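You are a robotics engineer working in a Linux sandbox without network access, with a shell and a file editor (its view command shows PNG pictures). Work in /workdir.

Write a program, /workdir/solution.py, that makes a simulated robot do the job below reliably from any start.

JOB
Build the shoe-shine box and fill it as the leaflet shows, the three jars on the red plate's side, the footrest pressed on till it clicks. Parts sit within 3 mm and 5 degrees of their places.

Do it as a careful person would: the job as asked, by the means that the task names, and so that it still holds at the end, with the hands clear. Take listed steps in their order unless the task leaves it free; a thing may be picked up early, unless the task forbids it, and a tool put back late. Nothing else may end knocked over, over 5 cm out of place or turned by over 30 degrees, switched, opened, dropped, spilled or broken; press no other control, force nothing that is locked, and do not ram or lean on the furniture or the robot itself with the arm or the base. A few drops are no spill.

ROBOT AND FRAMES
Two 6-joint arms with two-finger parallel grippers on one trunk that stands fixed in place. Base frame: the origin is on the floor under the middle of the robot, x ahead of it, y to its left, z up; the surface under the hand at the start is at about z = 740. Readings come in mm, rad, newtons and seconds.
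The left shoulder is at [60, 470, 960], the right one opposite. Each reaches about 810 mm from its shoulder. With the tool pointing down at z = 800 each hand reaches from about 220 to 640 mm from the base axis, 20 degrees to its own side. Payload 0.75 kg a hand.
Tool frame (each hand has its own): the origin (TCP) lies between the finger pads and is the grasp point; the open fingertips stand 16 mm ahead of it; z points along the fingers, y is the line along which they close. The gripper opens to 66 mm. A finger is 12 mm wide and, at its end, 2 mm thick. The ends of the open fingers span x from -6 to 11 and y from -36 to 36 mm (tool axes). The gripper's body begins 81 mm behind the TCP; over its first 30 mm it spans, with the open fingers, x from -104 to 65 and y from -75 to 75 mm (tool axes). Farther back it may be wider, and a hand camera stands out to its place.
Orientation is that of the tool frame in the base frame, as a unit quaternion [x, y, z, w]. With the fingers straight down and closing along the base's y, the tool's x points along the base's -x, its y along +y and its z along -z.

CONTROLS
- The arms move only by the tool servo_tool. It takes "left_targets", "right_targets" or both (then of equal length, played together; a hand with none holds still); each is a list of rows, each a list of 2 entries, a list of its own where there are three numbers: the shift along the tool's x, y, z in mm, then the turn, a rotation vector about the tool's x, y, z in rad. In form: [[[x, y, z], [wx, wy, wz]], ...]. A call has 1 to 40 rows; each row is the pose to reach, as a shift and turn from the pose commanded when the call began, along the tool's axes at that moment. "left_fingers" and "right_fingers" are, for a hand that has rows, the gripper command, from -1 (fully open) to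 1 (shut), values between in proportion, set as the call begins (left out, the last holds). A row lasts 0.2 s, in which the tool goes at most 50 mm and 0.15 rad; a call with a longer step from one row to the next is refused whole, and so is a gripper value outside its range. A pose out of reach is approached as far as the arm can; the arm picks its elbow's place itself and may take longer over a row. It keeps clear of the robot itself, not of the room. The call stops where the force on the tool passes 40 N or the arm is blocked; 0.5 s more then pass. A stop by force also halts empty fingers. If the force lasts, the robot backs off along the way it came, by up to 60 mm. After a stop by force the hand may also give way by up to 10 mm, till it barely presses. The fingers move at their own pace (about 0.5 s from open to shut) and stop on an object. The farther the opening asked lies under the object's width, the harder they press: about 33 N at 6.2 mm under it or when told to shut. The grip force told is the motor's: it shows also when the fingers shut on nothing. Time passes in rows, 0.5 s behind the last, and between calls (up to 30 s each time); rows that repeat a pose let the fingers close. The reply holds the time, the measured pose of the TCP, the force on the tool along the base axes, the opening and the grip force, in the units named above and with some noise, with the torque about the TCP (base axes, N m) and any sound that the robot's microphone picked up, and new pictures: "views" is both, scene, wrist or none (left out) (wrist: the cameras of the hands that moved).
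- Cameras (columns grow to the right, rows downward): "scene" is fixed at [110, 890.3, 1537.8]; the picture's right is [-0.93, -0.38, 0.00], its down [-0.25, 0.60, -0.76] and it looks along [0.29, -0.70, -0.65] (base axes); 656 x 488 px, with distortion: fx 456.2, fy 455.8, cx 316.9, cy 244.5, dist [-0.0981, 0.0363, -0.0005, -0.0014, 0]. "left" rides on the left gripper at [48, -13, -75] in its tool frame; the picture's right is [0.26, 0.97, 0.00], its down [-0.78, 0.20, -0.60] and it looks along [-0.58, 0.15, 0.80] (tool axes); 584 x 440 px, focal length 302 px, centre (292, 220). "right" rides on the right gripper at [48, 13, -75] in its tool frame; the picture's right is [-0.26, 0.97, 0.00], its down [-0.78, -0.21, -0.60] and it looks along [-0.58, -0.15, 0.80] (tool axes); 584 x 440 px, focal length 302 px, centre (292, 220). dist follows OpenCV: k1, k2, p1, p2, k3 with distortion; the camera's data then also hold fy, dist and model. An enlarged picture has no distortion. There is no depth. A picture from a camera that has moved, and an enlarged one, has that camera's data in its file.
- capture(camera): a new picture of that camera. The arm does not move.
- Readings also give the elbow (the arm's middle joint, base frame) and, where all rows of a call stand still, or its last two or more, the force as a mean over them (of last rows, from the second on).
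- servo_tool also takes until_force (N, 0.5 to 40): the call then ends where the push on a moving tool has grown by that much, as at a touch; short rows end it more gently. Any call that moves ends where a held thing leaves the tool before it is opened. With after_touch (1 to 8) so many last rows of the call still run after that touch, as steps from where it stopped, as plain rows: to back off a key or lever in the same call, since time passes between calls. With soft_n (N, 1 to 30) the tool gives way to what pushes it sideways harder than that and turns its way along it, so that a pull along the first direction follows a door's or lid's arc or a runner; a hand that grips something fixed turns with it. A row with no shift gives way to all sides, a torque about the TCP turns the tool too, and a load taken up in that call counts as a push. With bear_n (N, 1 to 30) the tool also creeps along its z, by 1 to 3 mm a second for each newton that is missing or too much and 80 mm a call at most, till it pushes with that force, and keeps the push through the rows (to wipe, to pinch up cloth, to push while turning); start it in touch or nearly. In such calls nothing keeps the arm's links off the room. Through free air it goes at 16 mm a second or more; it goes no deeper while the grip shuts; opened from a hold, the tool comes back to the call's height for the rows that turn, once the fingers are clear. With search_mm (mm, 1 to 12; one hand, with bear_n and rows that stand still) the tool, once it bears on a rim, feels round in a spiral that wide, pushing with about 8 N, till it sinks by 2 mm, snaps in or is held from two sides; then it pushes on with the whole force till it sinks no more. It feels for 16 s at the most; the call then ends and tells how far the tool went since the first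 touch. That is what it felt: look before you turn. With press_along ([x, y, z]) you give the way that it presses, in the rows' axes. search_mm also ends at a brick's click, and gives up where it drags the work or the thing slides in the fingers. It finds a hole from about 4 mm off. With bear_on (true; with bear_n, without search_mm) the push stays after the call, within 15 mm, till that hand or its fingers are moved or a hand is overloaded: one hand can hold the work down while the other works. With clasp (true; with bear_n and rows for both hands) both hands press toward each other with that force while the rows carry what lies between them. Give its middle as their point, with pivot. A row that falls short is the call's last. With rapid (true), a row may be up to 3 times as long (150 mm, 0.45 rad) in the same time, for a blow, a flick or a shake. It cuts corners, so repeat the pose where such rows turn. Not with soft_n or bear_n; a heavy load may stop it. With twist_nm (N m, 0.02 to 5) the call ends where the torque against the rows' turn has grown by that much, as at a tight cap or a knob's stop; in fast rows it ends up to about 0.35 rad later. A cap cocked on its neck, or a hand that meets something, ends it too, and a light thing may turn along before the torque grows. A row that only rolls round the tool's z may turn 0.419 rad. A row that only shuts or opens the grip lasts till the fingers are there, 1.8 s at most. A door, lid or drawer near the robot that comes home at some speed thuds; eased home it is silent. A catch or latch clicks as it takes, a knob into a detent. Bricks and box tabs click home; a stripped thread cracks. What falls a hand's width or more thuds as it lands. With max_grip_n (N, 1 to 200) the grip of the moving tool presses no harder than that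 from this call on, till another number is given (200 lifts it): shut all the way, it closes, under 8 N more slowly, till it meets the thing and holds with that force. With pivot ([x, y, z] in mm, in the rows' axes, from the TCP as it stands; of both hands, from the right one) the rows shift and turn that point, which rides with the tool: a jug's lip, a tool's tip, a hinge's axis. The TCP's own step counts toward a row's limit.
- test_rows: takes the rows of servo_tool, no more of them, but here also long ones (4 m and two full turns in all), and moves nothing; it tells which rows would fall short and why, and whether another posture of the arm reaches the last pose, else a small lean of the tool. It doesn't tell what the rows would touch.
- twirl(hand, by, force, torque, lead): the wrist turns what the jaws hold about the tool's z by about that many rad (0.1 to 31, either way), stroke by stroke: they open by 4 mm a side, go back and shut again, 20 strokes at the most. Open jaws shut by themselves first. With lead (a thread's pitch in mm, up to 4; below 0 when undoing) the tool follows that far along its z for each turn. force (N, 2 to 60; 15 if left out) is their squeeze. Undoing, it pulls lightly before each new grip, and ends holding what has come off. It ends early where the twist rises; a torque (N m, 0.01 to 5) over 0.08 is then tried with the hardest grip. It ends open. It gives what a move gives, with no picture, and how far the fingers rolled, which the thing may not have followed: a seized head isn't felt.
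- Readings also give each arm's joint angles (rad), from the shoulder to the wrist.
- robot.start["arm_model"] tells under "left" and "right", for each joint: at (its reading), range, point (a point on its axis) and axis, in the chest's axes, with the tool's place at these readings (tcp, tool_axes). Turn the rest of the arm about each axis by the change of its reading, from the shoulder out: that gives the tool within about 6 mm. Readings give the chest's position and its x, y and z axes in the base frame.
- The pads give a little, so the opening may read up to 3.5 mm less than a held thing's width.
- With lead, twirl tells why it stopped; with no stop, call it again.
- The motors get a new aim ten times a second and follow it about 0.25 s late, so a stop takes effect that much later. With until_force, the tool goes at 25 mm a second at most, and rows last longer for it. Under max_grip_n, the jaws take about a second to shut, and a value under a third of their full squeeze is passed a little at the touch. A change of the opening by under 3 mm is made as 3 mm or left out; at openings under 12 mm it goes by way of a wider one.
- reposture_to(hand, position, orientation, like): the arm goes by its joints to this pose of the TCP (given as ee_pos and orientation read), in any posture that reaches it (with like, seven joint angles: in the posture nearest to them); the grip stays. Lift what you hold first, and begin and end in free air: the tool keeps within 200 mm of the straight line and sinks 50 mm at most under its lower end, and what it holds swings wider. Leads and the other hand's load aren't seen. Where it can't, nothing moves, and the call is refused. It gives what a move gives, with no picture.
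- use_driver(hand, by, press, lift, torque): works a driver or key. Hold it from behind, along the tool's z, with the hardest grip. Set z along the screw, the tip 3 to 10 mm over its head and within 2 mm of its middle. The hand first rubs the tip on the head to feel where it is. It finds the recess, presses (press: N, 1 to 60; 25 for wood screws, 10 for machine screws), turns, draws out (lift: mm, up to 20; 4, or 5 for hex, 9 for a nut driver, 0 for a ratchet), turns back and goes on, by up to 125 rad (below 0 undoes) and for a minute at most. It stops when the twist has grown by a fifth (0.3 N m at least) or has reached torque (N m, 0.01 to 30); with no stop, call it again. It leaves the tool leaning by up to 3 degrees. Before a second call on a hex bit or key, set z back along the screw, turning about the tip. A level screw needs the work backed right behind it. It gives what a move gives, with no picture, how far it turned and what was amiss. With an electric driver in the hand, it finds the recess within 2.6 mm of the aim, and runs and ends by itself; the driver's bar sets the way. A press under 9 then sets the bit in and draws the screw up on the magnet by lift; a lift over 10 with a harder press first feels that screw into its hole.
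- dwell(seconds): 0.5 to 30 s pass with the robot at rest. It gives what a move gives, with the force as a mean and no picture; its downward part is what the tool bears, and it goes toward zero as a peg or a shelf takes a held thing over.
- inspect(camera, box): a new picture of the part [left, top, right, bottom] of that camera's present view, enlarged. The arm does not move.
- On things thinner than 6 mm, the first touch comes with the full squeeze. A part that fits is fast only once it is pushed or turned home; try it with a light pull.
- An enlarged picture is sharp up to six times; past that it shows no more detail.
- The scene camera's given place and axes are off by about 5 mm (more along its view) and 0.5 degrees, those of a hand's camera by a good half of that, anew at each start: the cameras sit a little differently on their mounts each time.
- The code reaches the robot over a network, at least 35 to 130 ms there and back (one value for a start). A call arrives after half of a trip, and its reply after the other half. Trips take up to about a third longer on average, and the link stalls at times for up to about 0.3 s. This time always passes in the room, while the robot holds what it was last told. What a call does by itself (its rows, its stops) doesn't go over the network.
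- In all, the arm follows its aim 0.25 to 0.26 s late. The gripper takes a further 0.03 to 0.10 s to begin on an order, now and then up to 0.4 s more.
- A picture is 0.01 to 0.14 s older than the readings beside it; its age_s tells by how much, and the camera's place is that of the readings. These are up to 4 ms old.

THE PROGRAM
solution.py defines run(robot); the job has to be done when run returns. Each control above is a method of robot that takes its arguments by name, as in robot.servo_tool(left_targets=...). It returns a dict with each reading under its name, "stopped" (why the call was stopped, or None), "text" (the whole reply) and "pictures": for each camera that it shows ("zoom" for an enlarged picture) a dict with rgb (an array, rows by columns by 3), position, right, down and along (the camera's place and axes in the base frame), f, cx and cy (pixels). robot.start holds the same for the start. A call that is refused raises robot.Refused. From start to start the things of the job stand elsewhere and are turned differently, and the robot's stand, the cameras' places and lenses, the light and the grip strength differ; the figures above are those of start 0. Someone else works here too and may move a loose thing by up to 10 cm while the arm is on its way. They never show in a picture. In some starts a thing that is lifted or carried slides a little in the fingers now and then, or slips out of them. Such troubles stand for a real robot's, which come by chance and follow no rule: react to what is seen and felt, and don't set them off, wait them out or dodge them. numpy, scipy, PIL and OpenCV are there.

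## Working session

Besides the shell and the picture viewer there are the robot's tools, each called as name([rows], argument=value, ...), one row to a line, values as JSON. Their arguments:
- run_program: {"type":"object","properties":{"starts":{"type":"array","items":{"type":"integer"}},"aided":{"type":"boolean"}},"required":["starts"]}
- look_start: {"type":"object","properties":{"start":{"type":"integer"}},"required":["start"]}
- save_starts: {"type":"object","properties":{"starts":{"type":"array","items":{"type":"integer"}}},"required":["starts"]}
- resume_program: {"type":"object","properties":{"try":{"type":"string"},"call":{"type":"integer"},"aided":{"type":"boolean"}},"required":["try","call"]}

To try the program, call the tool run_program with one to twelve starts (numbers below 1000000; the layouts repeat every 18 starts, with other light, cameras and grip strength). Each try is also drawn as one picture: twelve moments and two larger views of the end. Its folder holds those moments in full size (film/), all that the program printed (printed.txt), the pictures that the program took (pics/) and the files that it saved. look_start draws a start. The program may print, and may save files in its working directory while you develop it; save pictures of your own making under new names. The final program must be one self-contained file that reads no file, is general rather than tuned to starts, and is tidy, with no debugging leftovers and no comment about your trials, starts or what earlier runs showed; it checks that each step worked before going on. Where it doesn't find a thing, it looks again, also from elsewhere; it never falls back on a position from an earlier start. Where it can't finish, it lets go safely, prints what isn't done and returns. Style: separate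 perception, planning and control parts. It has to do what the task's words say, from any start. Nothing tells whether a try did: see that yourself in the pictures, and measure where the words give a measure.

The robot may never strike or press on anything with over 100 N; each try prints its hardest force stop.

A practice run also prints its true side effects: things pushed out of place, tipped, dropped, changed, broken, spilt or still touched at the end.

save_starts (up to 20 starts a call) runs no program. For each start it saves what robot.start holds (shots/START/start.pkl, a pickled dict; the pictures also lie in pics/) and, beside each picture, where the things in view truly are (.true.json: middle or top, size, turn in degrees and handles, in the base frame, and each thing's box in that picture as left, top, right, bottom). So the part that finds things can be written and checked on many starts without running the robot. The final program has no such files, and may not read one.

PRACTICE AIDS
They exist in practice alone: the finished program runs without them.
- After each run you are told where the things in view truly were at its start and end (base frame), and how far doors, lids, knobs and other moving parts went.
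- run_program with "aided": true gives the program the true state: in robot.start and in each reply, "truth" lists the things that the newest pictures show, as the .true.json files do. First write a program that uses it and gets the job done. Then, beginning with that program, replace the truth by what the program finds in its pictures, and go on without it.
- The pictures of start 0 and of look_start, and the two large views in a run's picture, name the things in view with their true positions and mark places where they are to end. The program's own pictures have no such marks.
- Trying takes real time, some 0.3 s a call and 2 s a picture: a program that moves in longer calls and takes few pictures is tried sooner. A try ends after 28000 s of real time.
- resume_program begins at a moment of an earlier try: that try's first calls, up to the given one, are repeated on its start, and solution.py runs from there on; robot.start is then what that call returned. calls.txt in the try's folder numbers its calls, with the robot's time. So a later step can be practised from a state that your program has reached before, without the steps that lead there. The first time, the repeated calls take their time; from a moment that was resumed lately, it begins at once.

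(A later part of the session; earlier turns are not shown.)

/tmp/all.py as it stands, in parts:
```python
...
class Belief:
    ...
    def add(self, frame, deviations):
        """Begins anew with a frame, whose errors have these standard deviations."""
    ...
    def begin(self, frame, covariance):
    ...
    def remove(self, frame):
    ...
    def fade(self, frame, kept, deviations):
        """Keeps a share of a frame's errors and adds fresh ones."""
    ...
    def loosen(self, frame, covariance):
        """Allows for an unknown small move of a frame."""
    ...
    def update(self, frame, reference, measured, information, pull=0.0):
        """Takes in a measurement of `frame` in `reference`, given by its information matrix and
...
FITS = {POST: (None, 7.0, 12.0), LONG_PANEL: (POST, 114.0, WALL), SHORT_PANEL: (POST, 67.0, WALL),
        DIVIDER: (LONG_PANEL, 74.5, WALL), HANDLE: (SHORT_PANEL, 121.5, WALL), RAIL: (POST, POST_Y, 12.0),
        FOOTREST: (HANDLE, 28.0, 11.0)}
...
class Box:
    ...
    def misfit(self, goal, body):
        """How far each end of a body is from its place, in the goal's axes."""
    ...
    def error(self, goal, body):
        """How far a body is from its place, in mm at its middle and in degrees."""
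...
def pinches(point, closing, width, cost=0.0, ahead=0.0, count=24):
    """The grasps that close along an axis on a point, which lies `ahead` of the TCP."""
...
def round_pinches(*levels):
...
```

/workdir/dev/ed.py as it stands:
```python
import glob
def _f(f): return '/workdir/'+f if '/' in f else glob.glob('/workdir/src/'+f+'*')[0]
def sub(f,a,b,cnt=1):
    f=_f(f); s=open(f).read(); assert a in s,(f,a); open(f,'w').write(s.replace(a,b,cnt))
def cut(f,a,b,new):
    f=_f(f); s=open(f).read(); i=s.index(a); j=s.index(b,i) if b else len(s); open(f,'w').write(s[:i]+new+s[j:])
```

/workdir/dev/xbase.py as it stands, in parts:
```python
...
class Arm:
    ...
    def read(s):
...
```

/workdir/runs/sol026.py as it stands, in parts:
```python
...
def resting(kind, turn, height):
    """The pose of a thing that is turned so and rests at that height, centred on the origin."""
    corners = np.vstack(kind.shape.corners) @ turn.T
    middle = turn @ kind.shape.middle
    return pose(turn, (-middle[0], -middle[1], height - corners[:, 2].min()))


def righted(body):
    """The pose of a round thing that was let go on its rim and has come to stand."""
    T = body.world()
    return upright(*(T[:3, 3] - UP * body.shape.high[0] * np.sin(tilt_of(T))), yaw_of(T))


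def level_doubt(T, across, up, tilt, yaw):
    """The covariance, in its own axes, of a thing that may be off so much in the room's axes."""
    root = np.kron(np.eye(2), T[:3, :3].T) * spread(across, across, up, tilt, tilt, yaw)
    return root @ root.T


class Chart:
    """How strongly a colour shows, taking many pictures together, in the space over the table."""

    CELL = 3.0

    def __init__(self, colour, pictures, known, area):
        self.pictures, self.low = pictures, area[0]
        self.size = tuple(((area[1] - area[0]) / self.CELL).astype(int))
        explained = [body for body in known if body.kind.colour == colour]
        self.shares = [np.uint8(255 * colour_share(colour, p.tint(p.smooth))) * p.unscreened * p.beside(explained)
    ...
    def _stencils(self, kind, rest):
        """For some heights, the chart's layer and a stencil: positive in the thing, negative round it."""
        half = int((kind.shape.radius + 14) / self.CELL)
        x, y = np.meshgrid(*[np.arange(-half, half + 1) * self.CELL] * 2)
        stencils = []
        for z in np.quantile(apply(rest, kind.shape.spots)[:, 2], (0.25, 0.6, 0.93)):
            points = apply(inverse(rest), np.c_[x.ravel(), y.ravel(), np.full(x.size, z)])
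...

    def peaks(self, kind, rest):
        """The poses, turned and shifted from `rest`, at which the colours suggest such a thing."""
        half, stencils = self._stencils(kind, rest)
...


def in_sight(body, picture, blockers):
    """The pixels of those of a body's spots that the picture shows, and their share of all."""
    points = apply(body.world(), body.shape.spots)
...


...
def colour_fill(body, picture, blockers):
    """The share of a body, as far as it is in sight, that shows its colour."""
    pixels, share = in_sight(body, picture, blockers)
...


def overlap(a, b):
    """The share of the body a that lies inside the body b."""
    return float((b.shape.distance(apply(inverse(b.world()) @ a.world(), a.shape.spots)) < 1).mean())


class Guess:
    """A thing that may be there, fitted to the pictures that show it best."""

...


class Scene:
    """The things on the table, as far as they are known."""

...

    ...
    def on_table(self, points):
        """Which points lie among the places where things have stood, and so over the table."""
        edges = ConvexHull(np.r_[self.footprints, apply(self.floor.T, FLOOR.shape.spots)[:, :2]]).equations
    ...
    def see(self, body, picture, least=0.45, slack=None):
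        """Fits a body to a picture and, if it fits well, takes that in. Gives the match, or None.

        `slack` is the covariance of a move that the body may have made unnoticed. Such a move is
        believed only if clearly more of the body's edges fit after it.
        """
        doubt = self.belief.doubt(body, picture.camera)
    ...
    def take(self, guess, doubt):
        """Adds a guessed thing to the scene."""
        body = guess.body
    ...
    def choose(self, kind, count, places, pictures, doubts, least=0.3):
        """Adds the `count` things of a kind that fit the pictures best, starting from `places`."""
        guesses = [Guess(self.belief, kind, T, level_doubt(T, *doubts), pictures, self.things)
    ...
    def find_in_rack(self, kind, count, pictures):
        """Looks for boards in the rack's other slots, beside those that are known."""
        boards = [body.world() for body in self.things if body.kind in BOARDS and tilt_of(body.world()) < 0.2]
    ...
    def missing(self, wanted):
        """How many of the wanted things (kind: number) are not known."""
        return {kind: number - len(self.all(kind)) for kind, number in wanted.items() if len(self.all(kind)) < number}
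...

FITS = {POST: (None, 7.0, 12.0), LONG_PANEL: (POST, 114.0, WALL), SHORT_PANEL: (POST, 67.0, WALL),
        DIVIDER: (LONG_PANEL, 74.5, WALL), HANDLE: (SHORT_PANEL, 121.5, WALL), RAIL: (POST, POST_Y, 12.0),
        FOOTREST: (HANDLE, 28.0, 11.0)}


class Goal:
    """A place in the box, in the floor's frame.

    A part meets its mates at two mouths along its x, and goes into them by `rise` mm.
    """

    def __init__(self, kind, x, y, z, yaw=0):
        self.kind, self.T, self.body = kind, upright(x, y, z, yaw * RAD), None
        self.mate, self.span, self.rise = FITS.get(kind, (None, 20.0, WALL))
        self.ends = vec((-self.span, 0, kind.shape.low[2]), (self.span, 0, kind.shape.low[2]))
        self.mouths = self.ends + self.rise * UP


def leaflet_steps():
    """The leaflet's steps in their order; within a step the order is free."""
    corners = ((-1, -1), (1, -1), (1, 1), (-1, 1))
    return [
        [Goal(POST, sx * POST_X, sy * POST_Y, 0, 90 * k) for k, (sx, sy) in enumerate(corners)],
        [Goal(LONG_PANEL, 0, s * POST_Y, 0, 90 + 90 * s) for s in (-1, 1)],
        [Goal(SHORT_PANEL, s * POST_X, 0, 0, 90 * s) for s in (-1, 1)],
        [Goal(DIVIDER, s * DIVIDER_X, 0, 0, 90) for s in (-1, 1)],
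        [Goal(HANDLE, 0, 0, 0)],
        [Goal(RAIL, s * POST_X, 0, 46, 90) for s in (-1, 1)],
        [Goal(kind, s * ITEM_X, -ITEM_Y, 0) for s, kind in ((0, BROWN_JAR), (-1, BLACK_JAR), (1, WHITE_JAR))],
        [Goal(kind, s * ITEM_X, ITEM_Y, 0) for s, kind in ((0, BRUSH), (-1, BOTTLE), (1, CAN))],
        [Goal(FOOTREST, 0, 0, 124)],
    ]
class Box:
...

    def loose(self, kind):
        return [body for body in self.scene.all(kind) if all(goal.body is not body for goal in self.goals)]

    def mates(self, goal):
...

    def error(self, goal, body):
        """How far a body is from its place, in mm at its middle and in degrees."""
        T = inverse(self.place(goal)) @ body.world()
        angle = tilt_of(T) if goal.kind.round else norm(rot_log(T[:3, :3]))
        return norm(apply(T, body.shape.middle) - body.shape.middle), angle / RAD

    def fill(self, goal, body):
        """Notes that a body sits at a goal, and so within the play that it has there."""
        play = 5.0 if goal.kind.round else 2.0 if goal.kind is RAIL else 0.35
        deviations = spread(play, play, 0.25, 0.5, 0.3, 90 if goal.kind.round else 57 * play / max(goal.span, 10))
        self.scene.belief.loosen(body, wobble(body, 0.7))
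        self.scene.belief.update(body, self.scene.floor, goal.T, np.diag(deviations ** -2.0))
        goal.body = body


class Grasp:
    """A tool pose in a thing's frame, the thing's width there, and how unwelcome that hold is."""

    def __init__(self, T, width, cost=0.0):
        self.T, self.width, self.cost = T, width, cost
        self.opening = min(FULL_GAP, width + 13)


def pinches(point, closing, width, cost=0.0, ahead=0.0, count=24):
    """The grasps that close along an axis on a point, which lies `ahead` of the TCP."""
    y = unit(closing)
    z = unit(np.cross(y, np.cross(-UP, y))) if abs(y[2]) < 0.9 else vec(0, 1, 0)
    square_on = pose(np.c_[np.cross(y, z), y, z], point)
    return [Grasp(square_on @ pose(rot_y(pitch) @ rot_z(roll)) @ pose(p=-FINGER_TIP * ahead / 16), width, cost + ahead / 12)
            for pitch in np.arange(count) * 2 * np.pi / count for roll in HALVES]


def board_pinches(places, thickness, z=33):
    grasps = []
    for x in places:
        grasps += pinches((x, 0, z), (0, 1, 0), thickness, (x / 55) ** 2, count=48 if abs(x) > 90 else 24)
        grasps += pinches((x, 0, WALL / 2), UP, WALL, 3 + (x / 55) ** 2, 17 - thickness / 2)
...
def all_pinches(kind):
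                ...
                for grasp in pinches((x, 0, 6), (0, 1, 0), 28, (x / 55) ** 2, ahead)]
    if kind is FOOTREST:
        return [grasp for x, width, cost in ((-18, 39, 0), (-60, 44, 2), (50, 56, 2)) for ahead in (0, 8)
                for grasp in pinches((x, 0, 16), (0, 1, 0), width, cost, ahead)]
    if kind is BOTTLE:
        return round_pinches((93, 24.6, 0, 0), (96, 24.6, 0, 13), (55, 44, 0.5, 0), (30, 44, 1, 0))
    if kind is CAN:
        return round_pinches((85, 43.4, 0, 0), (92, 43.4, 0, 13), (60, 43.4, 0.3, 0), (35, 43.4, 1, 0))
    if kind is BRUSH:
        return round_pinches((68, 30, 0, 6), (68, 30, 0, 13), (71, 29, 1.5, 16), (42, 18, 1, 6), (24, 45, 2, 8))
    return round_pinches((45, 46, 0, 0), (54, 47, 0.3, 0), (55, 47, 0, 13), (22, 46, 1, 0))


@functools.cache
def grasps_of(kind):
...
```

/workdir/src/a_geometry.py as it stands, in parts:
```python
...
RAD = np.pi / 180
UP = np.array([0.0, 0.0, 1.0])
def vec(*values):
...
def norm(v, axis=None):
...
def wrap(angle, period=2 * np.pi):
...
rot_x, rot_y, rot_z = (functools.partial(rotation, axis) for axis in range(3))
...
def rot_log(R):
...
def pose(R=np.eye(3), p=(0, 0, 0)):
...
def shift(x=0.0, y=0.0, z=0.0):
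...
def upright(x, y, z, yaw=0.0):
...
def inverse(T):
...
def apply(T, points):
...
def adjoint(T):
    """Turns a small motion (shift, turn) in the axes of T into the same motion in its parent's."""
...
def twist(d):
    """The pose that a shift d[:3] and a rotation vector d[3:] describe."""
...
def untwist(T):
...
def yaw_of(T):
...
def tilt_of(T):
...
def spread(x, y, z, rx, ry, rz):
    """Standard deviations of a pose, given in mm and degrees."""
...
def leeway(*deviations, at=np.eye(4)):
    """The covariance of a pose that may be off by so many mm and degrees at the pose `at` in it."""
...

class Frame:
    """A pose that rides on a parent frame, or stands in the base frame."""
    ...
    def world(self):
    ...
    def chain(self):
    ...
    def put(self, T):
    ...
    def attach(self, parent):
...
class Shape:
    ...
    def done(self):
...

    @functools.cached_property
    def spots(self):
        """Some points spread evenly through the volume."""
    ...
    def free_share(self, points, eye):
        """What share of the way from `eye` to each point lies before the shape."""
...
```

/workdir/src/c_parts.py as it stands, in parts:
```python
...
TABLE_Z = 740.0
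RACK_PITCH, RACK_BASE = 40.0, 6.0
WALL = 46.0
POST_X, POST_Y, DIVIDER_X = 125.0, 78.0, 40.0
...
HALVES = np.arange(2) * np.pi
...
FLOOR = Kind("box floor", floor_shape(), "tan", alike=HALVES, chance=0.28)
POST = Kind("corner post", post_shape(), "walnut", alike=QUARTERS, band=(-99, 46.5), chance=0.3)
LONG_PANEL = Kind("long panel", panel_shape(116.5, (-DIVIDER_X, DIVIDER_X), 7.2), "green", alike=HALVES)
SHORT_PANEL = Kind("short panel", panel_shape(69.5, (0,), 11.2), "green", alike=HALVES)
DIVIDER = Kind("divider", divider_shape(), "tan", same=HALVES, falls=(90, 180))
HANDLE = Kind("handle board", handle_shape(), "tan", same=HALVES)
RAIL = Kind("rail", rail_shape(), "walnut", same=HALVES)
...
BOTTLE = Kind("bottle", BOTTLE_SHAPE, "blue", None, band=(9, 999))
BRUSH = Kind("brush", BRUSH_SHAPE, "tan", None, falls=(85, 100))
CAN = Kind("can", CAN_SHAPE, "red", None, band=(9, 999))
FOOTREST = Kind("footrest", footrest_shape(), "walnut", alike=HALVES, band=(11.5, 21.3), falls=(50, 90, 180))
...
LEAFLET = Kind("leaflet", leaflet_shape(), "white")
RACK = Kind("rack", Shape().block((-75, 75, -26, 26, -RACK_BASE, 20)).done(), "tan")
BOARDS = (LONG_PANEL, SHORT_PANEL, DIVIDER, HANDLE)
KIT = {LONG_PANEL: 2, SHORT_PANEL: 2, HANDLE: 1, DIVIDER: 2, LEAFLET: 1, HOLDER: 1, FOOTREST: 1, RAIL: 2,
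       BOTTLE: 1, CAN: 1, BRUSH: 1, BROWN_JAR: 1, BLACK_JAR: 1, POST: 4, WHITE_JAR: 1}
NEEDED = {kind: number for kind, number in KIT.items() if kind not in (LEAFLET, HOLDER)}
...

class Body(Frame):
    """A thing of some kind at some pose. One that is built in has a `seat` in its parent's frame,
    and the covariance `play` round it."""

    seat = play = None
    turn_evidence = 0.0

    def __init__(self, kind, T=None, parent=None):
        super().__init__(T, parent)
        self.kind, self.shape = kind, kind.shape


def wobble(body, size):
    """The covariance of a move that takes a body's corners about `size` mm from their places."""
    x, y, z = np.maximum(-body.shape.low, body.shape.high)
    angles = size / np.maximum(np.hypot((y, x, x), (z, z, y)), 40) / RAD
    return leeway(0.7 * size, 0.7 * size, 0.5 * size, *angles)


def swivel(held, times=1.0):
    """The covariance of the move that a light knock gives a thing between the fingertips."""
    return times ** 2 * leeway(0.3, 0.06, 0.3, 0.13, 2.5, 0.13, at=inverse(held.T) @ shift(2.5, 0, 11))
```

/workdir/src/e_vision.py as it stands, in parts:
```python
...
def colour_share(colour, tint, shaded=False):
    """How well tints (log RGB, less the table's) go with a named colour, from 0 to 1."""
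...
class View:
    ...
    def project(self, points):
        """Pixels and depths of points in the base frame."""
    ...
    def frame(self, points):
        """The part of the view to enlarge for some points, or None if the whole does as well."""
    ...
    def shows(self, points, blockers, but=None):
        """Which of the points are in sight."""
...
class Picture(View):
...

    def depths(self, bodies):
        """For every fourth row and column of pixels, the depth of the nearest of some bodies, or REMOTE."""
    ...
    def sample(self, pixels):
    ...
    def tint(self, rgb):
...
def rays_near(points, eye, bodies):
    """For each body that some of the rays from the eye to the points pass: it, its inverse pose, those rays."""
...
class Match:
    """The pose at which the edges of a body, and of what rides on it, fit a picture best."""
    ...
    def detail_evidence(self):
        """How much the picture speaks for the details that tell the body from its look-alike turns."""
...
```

```bash
cd /workdir; cat > src/f_search.py <<'E'


# ======================================================================================
# Perception: finding things
# ======================================================================================

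TABLE_AREA = (vec(230, -640), vec(860, 700))
FALLEN_DOUBTS = (4.0, 3.0, 4.0, 5.0)


def resting(kind, turn, height):
    """The pose of a thing that is turned so and rests at that height, centred on the origin."""
    corners = np.vstack(kind.shape.corners) @ turn.T
    middle = turn @ kind.shape.middle
    return pose(turn, (-middle[0], -middle[1], height - corners[:, 2].min()))


def righted(body):
    """The pose of a round thing that was let go on its rim and has come to stand."""
    T = body.world()
    return upright(*(T[:3, 3] - UP * body.shape.high[0] * np.sin(tilt_of(T))), yaw_of(T))


def upturned(kind, T):
    """The pose of a thing that fills the same room as at T, but the other way up."""
    return T @ pose(p=kind.shape.middle) @ pose(rot_y(np.pi)) @ pose(p=-kind.shape.middle)


def level_doubt(T, across, up, tilt, yaw):
    """The covariance, in its own axes, of a thing that may be off so much in the room's axes."""
    root = np.kron(np.eye(2), T[:3, :3].T) * spread(across, across, up, tilt, tilt, yaw)
    return root @ root.T


def camera_doubt(belief, picture, T, reference=None):
    """The covariance with which the doubt of a picture's camera blurs the pose T in `reference`."""
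    through = adjoint(inverse(T) @ picture.camera.world())
    return through @ belief.doubt(picture.camera, reference) @ through.T + 1e-9 * np.eye(6)


class Chart:
    """How strongly a colour shows, taking many pictures together, in the space over the table."""

    CELL = 3.0

    def __init__(self, colour, pictures, known, area):
        self.pictures, self.low = pictures, area[0]
        self.size = tuple(((area[1] - area[0]) / self.CELL).astype(int))
        self.images = []
        for p in pictures:
            fresh = p.beside([body for body in known if body.kind.colour == colour])
            weight = p.unscreened * (0.3 + 0.7 * fresh)
            share = colour_share(colour, p.tint(p.smooth)) * (0.4 + 0.6 * fresh)
            self.images.append(np.uint8(255 * np.dstack([share * weight, weight, p.sight(known)])))

    def layer(self, z):
        sums = np.zeros((*self.size[::-1], 2), np.float32)
        plane = np.array([[self.CELL, 0, self.low[0]], [0, self.CELL, self.low[1]], [0, 0, z], [0, 0, 1]])
        for p, image in zip(self.pictures, self.images):
            H = np.c_[np.eye(3, 2) * p.focal, np.r_[p.centre, 1]] @ inverse(p.camera.world())[:3] @ plane
            depth = H[2, 0] * np.arange(self.size[0]) + H[2, 1] * np.arange(self.size[1])[:, None] + H[2, 2]
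            seen = cv2.warpPerspective(image, H, self.size, flags=cv2.WARP_INVERSE_MAP) / np.float32(255)
            weight = (depth > 30) * (depth < REMOTE * seen[..., 2] + 12) * (250 / np.maximum(depth, 200)) ** 3
            sums += np.float32(weight)[..., None] * seen[..., :2]
        return sums[..., 0] / (sums[..., 1] + 0.03)

    def _stencils(self, kind, rest):
        """For some heights, the chart's layer and a stencil: positive in the thing, negative round it."""
        half = int((kind.shape.radius + 14) / self.CELL)
        x, y = np.meshgrid(*[np.arange(-half, half + 1) * self.CELL] * 2)
        stencils = []
        for z in np.quantile(apply(rest, kind.shape.spots)[:, 2], (0.25, 0.6, 0.93)):
            points = apply(inverse(rest), np.c_[x.ravel(), y.ravel(), np.full(x.size, z)])
            distance = kind.shape.distance(points).reshape(x.shape)
            inside, outside = distance < 1, (distance > 4) & (distance < 14)
            stencils.append((self.layer(z), np.float32(inside / (inside.sum() + 1) - 0.7 * outside / outside.sum())))
        return half, stencils

    def peaks(self, kind, rest):
        """The poses, turned and shifted from `rest`, at which the colours suggest such a thing."""
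        half, stencils = self._stencils(kind, rest)
        period = 2 * np.pi / (max(len(kind.same), len(kind.alike)) if abs(rest[2, 2]) > 0.9 else 1)
        best, yaws = np.zeros((2, *self.size[::-1]), np.float32)
        for yaw in np.linspace(0, period, int(period * kind.shape.radius / 9) + 1, endpoint=False):
            turn = cv2.getRotationMatrix2D((half, half), -yaw / RAD, 1)
            score = sum(cv2.filter2D(layer, -1, cv2.warpAffine(s, turn, s.shape), borderType=cv2.BORDER_CONSTANT)
                        for layer, s in stencils) / len(stencils)
            yaws[score > best] = yaw
            best = np.maximum(best, score)
        rows, columns = np.nonzero((best == cv2.dilate(best, np.ones((9, 9), np.uint8))) & (best > 0.1))
        order = np.argsort(-best[rows, columns])[:60]
        return [upright(*(self.low + self.CELL * vec(c, r)), 0, yaws[r, c]) @ rest
                for r, c in zip(rows[order], columns[order])]

    def lumps(self, kind):
        """Poses of any tilt and height at which the colours suggest such a thing, the best first."""
        rng, shape = np.random.default_rng(0), kind.shape
        origin, cell = np.r_[self.low, TABLE_Z], vec(self.CELL, self.CELL, 5)
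        volume = np.pad([self.layer(TABLE_Z + 5 * k) for k in range(1, 34)], ((1, 1), (0, 0), (0, 0))).T
        volume[..., 0] = -1
        shell = rng.uniform(shape.low - 14, shape.high + 14, (1000, 3))
        shell = shell[np.abs(shape.distance(shell) - 9) < 5][:len(shape.spots)]

        def values(poses, points):
            cells = ((apply(poses, points - shape.middle) - origin) / cell + 0.5).astype(int)
            return volume.ravel("F")[np.ravel_multi_index(np.moveaxis(cells, -1, 0), volume.shape, "clip", "F")]

        strength = volume.clip(0, None).ravel() ** 4 + 1e-9
        seeds = np.unravel_index(rng.choice(volume.size, 200, p=strength / strength.sum()), volume.shape)
        poses = pose(np.eye(3), origin + cell * np.transpose(seeds))
        for size in np.r_[8, np.geomspace(2, 0.12, 22)]:
            steps = rng.normal(size=(16, 6)) * np.repeat((12 * min(size, 1), 0.4 * size), 3)
            tries = poses[:, None] @ np.array([np.eye(4), *map(twist, steps)])
            scores = values(tries, shape.spots).mean(2) - 0.7 * values(tries, shell).clip(0, None).mean(2)
            poses = tries[np.arange(len(poses)), scores.argmax(1)]
        best = []
        for T in poses[np.argsort(-scores.max(1))[:60]]:
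            if all(overlap(Body(kind, T @ pose(p=-shape.middle)), Body(kind, other)) < 0.7 for other in best):
                best.append(T @ pose(p=-shape.middle))
        return best


def in_sight(body, picture, blockers):
    """The pixels of those of a body's spots that the picture shows, and their share of all."""
    points = apply(body.world(), body.shape.spots)
    seen = picture.shows(points, blockers, body)
    return picture.project(points[seen])[0], seen.mean()


def best_pictures(body, pictures, blockers, count, least=0.0):
    """The pictures that show most of a body, and largest, and more than the share `least` of it."""
    shares = vec(*[in_sight(body, p, blockers)[1] for p in pictures])
    sizes = vec(*[p.focal / max(p.project(body.world()[:3, 3])[1], 150) for p in pictures])
    worth = shares ** 1.5 * sizes * (shares > least)
    return [pictures[k] for k in np.argsort(worth)[::-1][:count] if worth[k] > 0.1]


def colour_fill(body, picture, blockers):
    """The share of a body, as far as it is in sight, that shows its colour."""
    pixels, share = in_sight(body, picture, blockers)
    return float(colour_share(body.kind.colour, picture.tint(picture.sample(pixels[None]))).mean()) if share else 0.0


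def overlap(a, b):
    """The share of the body a that lies inside the body b."""
    return float((b.shape.distance(apply(inverse(b.world()) @ a.world(), a.shape.spots)) < 1).mean())


class Guess:
    """A thing that may be there, fitted to the pictures that show it best."""

    def __init__(self, belief, kind, T, doubt, pictures, blockers):
        self.body = body = Body(kind, T)
        self.pictures = best_pictures(body, pictures, blockers, 4)
        fit = fill = count = 0
        for picture in self.pictures:
            both = doubt + camera_doubt(belief, picture, body.T)
            match = Match(body, picture, both, blockers)
            fit += match.support * match.count - 0.5 * match.strain ** 2
            fill += match.count * colour_fill(Body(kind, match.T), picture, blockers)
            count += match.count
            if match.good:
                body.T = body.T @ twist(doubt @ np.linalg.solve(both, untwist(inverse(body.T) @ match.T)))
                gained = np.linalg.solve(np.eye(6) + match.information @ both, match.information)
                doubt = doubt - doubt @ gained @ doubt
        self.support, self.fill = fit / (count + 10), fill / (count + 1)
        self.score = self.support * (0.5 + 0.5 * self.fill)


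class Scene:
    """The things on the table, as far as they are known."""

    def __init__(self, belief):
        self.belief, self.floor = belief, Body(FLOOR)
        self.things, self.rack, self.footprints = [self.floor], [], np.zeros((0, 2))
        belief.add(self.floor, np.zeros(6))

    def all(self, kind):
        return [body for body in self.things if body.kind is kind]

    def missing(self, wanted):
        """How many of the wanted things (kind: number) are not known."""
        return {kind: number - len(self.all(kind)) for kind, number in wanted.items() if len(self.all(kind)) < number}

    def on_table(self, points):
        """Which points lie among the places where things have stood, and so over the table."""
        edges = ConvexHull(np.r_[self.footprints, apply(self.floor.T, FLOOR.shape.spots)[:, :2]]).equations
        return (points[..., :2] @ edges[:, :2].T + edges[:, 2]).max(-1) < 8

    def vacant(self, body):
        return all(max(overlap(body, other), overlap(other, body)) < 0.25 for other in self.things)

    def see(self, body, picture, slack=None, starts=(), least=0.0):
        """Fits a body to a picture and, if it fits well, takes that in. Gives the match, or None.

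        `slack` is the covariance of a move that the body may have made unnoticed, from where it is
        or from other `starts`. Such a move is believed only if clearly more edges fit after it.
        """
        doubt = self.belief.doubt(body, picture.camera)
        match = first = Match(body, picture, doubt, self.things)
        if slack is not None and first.count >= 20 and (first.support < 0.62 or first.strain > 3.5):
            def worth(m):
                return (m.support - body.kind.chance) * min(m.count, first.count) - 0.3 * m.strain ** 2

            best = worth(first)
            for k, start in enumerate([body.home(), *starts]):
                other = Match(body, picture, doubt + slack, self.things, start)
                gain = worth(other) - (4 + 0.06 * first.count) * (2 if k else 1)
                if other.good and other.count >= 20 and gain > best:
                    match, best = other, gain
        if match.count >= 40:
            body.misses = body.misses + 1 if match.support < body.kind.chance else 0
        if not match.good or match.support < least:
            return None
        if match is not first:
            body.put(match.start)
            self.belief.loosen(body, slack)
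        measured = inverse(picture.camera.world()) @ match.T
        self.belief.update(body, picture.camera, measured, match.information, match.pull)
        return match

    def settle(self, body, kept):
        """Keeps only a share of what is known of how a built-in body sits within its play."""
        body.T = body.seat @ twist(kept * untwist(inverse(body.seat) @ body.T))
        self.belief.fade(body, kept, np.zeros(6))
        self.belief.loosen(body, (1 - kept ** 2) * body.play)

    def check_turn(self, body, picture):
        """Turns a body to the likeliest of its look-alike turns; tells whether it stayed as it was."""
        if len(body.kind.alike) == 1:
            return True
        doubt = self.belief.doubt(body, picture.camera) + leeway(*[0.3] * 6)
        turns = pose(rot_z(body.kind.alike))
        evidence = 0.8 * body.turn_evidence + vec(*[
            Match(body, picture, doubt, self.things, body.world() @ turn).detail_evidence() for turn in turns])
        best = evidence.argmax()
        body.turn_evidence = np.roll(evidence, -best)
        self.belief.turn(body, turns[best])
        return best == 0

    def forget(self, body):
        self.things.remove(body)
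        self.belief.remove(body)

    def take(self, guess, doubts):
        """Adds a guessed thing to the scene."""
        body = guess.body
        if body.kind in REVERSIBLE and body.T[2, 2] < 0:
            body.T = upturned(body.kind, body.T)
        self.things.append(body)
        self.footprints = np.r_[self.footprints, apply(body.T, body.shape.spots)[:, :2]]
        self.belief.begin(body, level_doubt(body.T, *doubts))
        for picture in guess.pictures:
            self.see(body, picture)
        for picture in guess.pictures[::-1]:
            self.check_turn(body, picture)
        return body

    def locate_floor(self, pictures, also=()):
        """Begins anew with the floor where the pictures show it best, turned about as it was."""
        floor, slack = self.floor, leeway(12, 12, 0.1, 0.1, 0.1, 4)
        others = [body for body in self.things if floor not in body.chain()]
        peaks = Chart(FLOOR.colour, pictures, others, TABLE_AREA).peaks(FLOOR, upright(0, 0, TABLE_Z + 20))[:4]
        places = [min(T @ pose(rot_z(HALVES)), key=lambda turned: norm(turned - floor.T)) for T in peaks]

        def worth(T):
            matches = [Match(floor, p, slack + camera_doubt(self.belief, p, T), self.things, T)
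                       for p in best_pictures(Body(FLOOR, T), pictures, others, 3)]
            return sum(m.support * m.count for m in matches) / (sum(m.count for m in matches) + 100)

        floor.T = max([*also, *places], key=worth, default=floor.T)
        self.belief.begin(floor, slack)

    def choose(self, kind, count, places, pictures, doubts, least=0.3):
        """Adds the `count` things of a kind that fit the pictures best, starting from `places`."""
        guesses = [Guess(self.belief, kind, T, level_doubt(T, *doubts), pictures, self.things)
                   for place in places for T in place @ pose(rot_z(kind.alike))]
        chosen = []
        for guess in sorted(guesses, key=lambda g: -g.score):
            if len(chosen) < count and guess.score > least and self.vacant(guess.body):
                chosen.append(self.take(guess, doubts))
        return chosen

    def _vacant_places(self, kind, places, count):
        return list(itertools.islice((T for T in places if self.vacant(Body(kind, T))), count))

    def find_standing(self, kind, count, pictures, least):
        """Looks for things that are laid out for the job, wherever the colours suggest one."""
        if kind in BOARDS:
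            count -= len(self.find_in_rack(kind, count, pictures))
        if not count:
            return
        chart, places = Chart(kind.colour, pictures, self.things, TABLE_AREA), []
        for turn in [np.eye(3), rot_y(np.pi / 2)][:1 + (kind is POST)]:
            rest = resting(kind, turn, TABLE_Z + RACK_BASE * (kind in BOARDS))
            places += self._vacant_places(kind, chart.peaks(kind, rest), count + 3)
        if kind is POST:
            places += [T @ pose(rot_z(angle * RAD)) for T in places if tilt_of(T) < 0.1 for angle in (30, 60)]
        slack = 25.0 if kind is LEAFLET else 4 + kind.shape.radius / 25
        doubts = slack, 2.0 if kind is POST else 0.7, 0.1, slack / kind.shape.radius / RAD
        self.choose(kind, count, places, pictures, doubts, least)

    def find_in_rack(self, kind, count, pictures):
        """Looks for boards in the rack's other slots, beside those that are known."""
        boards = [body.world() for body in self.things if body.kind in BOARDS]
        places = []
        for T in [board @ shift(y=slot * RACK_PITCH) for board in boards for slot in (-2, -1, 1, 2)]:
            if all(norm(T[:3, 3] - other[:3, 3]) > RACK_PITCH / 2 for other in places + boards):
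                places.append(T)
        return self.choose(kind, count, places, pictures, (2.0, 0.5, 0.5, 0.7))

    def find_kit(self, pictures):
        """Looks for all the things as they are laid out, the clearest first."""
        for least in (0.42, 0.3):
            for kind, number in self.missing(KIT).items():
                self.find_standing(kind, number, pictures, least)
        self.rack = [Body(RACK, body.T) for body in self.things if body.kind in BOARDS]

    def find_strays(self, pictures, area, least, hints):
        """Looks for the missing things, which may lie any way up or at the poses `hints(kind)`."""
        for kind, count in self.missing(NEEDED).items():
            chart = Chart(kind.colour, pictures, self.things, area)
            places = self._vacant_places(kind, chart.lumps(kind), count + 2)
            for roll, height in itertools.product((0, *kind.falls), (0, 20)):
                rest = resting(kind, rot_x(roll * RAD), TABLE_Z + height)
                places += self._vacant_places(kind, chart.peaks(kind, rest), count)
            if kind is POST:
                places += [T @ pose(rot_z(angle * RAD)) for T in places for angle in (30, 60)]
            if kind not in REVERSIBLE:
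                places += [upturned(kind, T) for T in places]
            if kind in BOARDS:
                places += self._vacant_places(kind, [slot.T for slot in self.rack], 7)
            self.choose(kind, count, places + hints(kind), pictures, FALLEN_DOUBTS, least)

    def review(self, pictures):
        """Takes in where some pictures show the things, and forgets those that they should show and do not."""
        floor = self.floor
        others = [body for body in self.things if floor not in body.chain()]
        matches = [Match(floor, p, self.belief.doubt(floor, p.camera), self.things)
                   for p in best_pictures(floor, pictures, others, 3, 0.4)]
        if floor.misses or any(match.support < 0.45 for match in matches):
            self.locate_floor(pictures, [floor.T])
        for picture in pictures:
            self.see(floor, picture)
        floor.misses = 0
        for body in [body for body in self.things if body.kind in NEEDED and body.parent in (None, floor)]:
            telling = best_pictures(body, pictures, self.things, 4, 0.3 if body.parent else 0.6)
            seen = [self.see(body, picture, body.slack()) for picture in telling]
            if len(telling) > (2 if body.parent else 1) and not any(seen):
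                self.forget(body)
E
python3 - <<'E'
exec(open('/workdir/dev/ed.py').read())
cut('e_','    def depths(self, bodies):','    @functools.cached_property\n    def unscreened','''    def sight(self, bodies):
        """For each pixel, the depth of the nearest of some bodies as a share of REMOTE, or 1."""
        pixels = np.stack(np.meshgrid(*(np.arange(1.5, n, 4) for n in self.size)), -1)
        rays = np.dstack([(pixels - self.centre) / self.focal, np.ones(pixels.shape[:2])])
        T = self.camera.world()
        points, shares = apply(T, REMOTE * rays.reshape(-1, 3)), np.ones(rays.size // 3, np.float32)
        for body, back, near in rays_near(points, T[:3, 3], bodies):
            free = body.shape.free_share(apply(back, points[near]), apply(back, T[:3, 3]))
            shares[near] = np.minimum(shares[near], free)
        shares = cv2.erode(shares.reshape(rays.shape[:2]).clip(0, 1), np.ones((3, 3), np.uint8))
        return cv2.resize(shares, self.smooth.shape[1::-1], interpolation=cv2.INTER_NEAREST)

    def beside(self, bodies):
        """Which pixels show none of the bodies."""
        return self.sight(bodies) >= 1

''')
sub('c_','BOARDS = (LONG_PANEL, SHORT_PANEL, DIVIDER, HANDLE)\n','BOARDS = (LONG_PANEL, SHORT_PANEL, DIVIDER, HANDLE)\nREVERSIBLE = (LONG_PANEL, SHORT_PANEL, RAIL)\n')
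cut('c_','class Body(Frame):','def wobble','''class Body(Frame):
    """A thing of some kind at some pose. One that is built in has a `seat` in its parent's frame,
    and the covariance `play` round it. `misses` counts the latest pictures that failed to show it."""

    seat = play = None
    turn_evidence, misses = 0.0, 0

    def __init__(self, kind, T=None, parent=None):
        super().__init__(T, parent)
        self.kind, self.shape = kind, kind.shape

    def home(self):
        """The pose round which it is to be looked for."""
        return self.world() if self.seat is None else self.parent.world() @ self.seat

    def slack(self):
        """The covariance of a move from there that it may have made since it was last seen."""
        if self.seat is not None:
            return self.play
        if self.kind is FLOOR:
            return leeway(5, 5, 0.1, 0.05, 0.05, 2)
        if self.parent is None:
            return level_doubt(self.T, 6, 0.5, 0.5, 6)
        if isinstance(self.parent, Body):
            return wobble(self, 4)
        return swivel(self, 3) + leeway(4, 0.7, 4, 1.5, 0, 1.5, at=inverse(self.T))


''')
cut('f_','def level_doubt','def camera_doubt','')
sub('a_','class Frame:','''def level_doubt(T, across, up, tilt, yaw):
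    """The covariance, in its own axes, of a thing that may be off so much in the room's axes."""
    root = np.kron(np.eye(2), T[:3, :3].T) * spread(across, across, up, tilt, tilt, yaw)
    return root @ root.T


class Frame:''')
# ---- goals
cut('g_','FITS = {','def leaflet_steps','''FITS = {
    POST: (None, 7.0, 12.0, (0.3, 0.3, 0.35, 1.6, 1.6, 1.5)),
    LONG_PANEL: (POST, 114.0, WALL, (0.5, 0.4, 0.3, 1.0, 0.15, 0.2)),
    SHORT_PANEL: (POST, 67.0, WALL, (0.5, 0.4, 0.3, 1.0, 0.25, 0.3)),
    DIVIDER: (LONG_PANEL, 74.5, WALL, (0.5, 0.5, 0.3, 1.0, 0.2, 0.4)),
    HANDLE: (SHORT_PANEL, 121.5, WALL, (0.5, 0.4, 0.3, 0.8, 0.15, 0.2)),
    RAIL: (POST, POST_Y, 12.0, (1.5, 1.5, 0.4, 0.7, 0.3, 1.0)),
    FOOTREST: (HANDLE, 28.0, 10.0, (0.8, 1.8, 1.5, 1.5, 1.0, 1.0)),
}
STANDS = (None, 20.0, WALL, (4.0, 4.0, 0.4, 0.5, 0.5, 0.1))
TOLERANCE, ANGLE_TOLERANCE = 3.0, 5.0


class Goal:
    """A place in the box, in the floor's frame.

    A part meets its mates at two mouths, `span` either way along its x, and goes into them by
    `rise` mm. Then it is free to move within its `play`.
    """

    def __init__(self, kind, x, y, z, yaw=0):
        self.kind, self.T, self.body = kind, upright(x, y, z, yaw * RAD), None
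        self.mate, self.span, self.rise, play = FITS.get(kind, STANDS)
        self.play = leeway(*play)
        self.ends = vec((-self.span, 0, kind.shape.low[2]), (self.span, 0, kind.shape.low[2]))
        self.mouths = self.ends + self.rise * UP


''')
sub('g_','Goal(FOOTREST, 0, 0, 124)','Goal(FOOTREST, 0, 0, 125)')
sub('g_','''    def loose(self, kind):
        return [body for body in self.scene.all(kind) if all(goal.body is not body for goal in self.goals)]
''','''    def open_goals(self):
        """The empty goals of the first step that is not done."""
        steps = ([goal for goal in step if goal.body is None] for step in self.steps)
        return next((goals for goals in steps if goals), [])

    def loose(self, kind):
        return [body for body in self.scene.all(kind) if body.seat is None]

    def open_places(self, kind):
        return [self.place(goal) for goal in self.goals if goal.kind is kind and goal.body is None]
''')
cut('g_','    def error(self, goal, body):','class Grasp:','''    def error(self, goal, body):
        """How far a body is from its place, in mm at its middle and in degrees."""
        T = inverse(self.place(goal)) @ body.world()
        angle = tilt_of(T) if goal.kind.round else min(norm(rot_log(T[:3, :3] @ rot_z(goal.kind.same)), 1))
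        return norm(apply(T, body.shape.middle) - body.shape.middle), angle / RAD

    def sits(self, goal, body):
        """Whether a body is at its place. One that fits into others cannot be as far off as it may seem."""
        distance, angle = self.error(goal, body)
        if goal.kind.round:
            return distance < TOLERANCE - 0.6 and angle < ANGLE_TOLERANCE
        return distance < TOLERANCE + 0.5 and angle < ANGLE_TOLERANCE + 1 and self.misfit(goal, body)[:, 2].max() < 2.5

    def fill(self, goal, body):
        """Notes that a body sits at a goal, and so within the play that it has there."""
        belief, yaw = self.scene.belief, yaw_of(inverse(self.place(goal)) @ body.world())
        belief.attach(body, self.scene.floor)
        belief.turn(body, pose(rot_z(-yaw if goal.kind.round else wrap(yaw, np.pi) - yaw)))
        belief.loosen(body, wobble(body, 0.5))
        belief.update(body, self.scene.floor, goal.T, np.linalg.inv(goal.play * (4 if goal.kind.round else 0.4)))
        goal.body, body.seat, body.play = body, goal.T, goal.play

    def take_stock(self):
        """Empties the goals whose parts are gone or off, and fills those at which a loose part sits."""
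        for goal in self.goals:
            if goal.body not in self.scene.things:
                goal.body = None
            elif goal.kind.round and self.error(goal, goal.body)[0] > TOLERANCE - 0.3:
                self.scene.belief.attach(goal.body, None)
                goal.body.seat = goal.body = None
            for body in self.loose(goal.kind):
                if goal.body is None and body.parent is None and self.sits(goal, body):
                    self.fill(goal, body)


''')
cut('g_','    if kind is FOOTREST:\n        return [grasp for x, width','@functools.cache','''    if kind is FOOTREST:
        return [grasp for x, width in ((0, 53), (-30, 51), (30, 55)) for ahead in (2, 8)
                for grasp in pinches((x, 0, 16), (0, 1, 0), width, (x / 25) ** 2, ahead)]
    if kind is BOTTLE:
        return round_pinches((93, 23.6, 0, 0), (96, 23.6, 0, 13), (55, 43.6, 0.5, 0), (30, 43.6, 1, 0))
    if kind is CAN:
        return round_pinches((85, 42, 0, 0), (92, 42, 0, 13), (60, 43.6, 0.3, 0), (35, 43.6, 1, 0))
    if kind is BRUSH:
        return round_pinches((67, 29.6, 0, 6), (67, 29.6, 0, 13), (70, 29.6, 1.5, 16), (42, 18, 1, 6), (24, 45, 2, 8))
    return round_pinches((45, 47, 0, 0), (54, 47, 0.3, 0), (55, 47, 0, 13), (22, 45, 1, 0))


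''')
E
```

```text
(no output)
```

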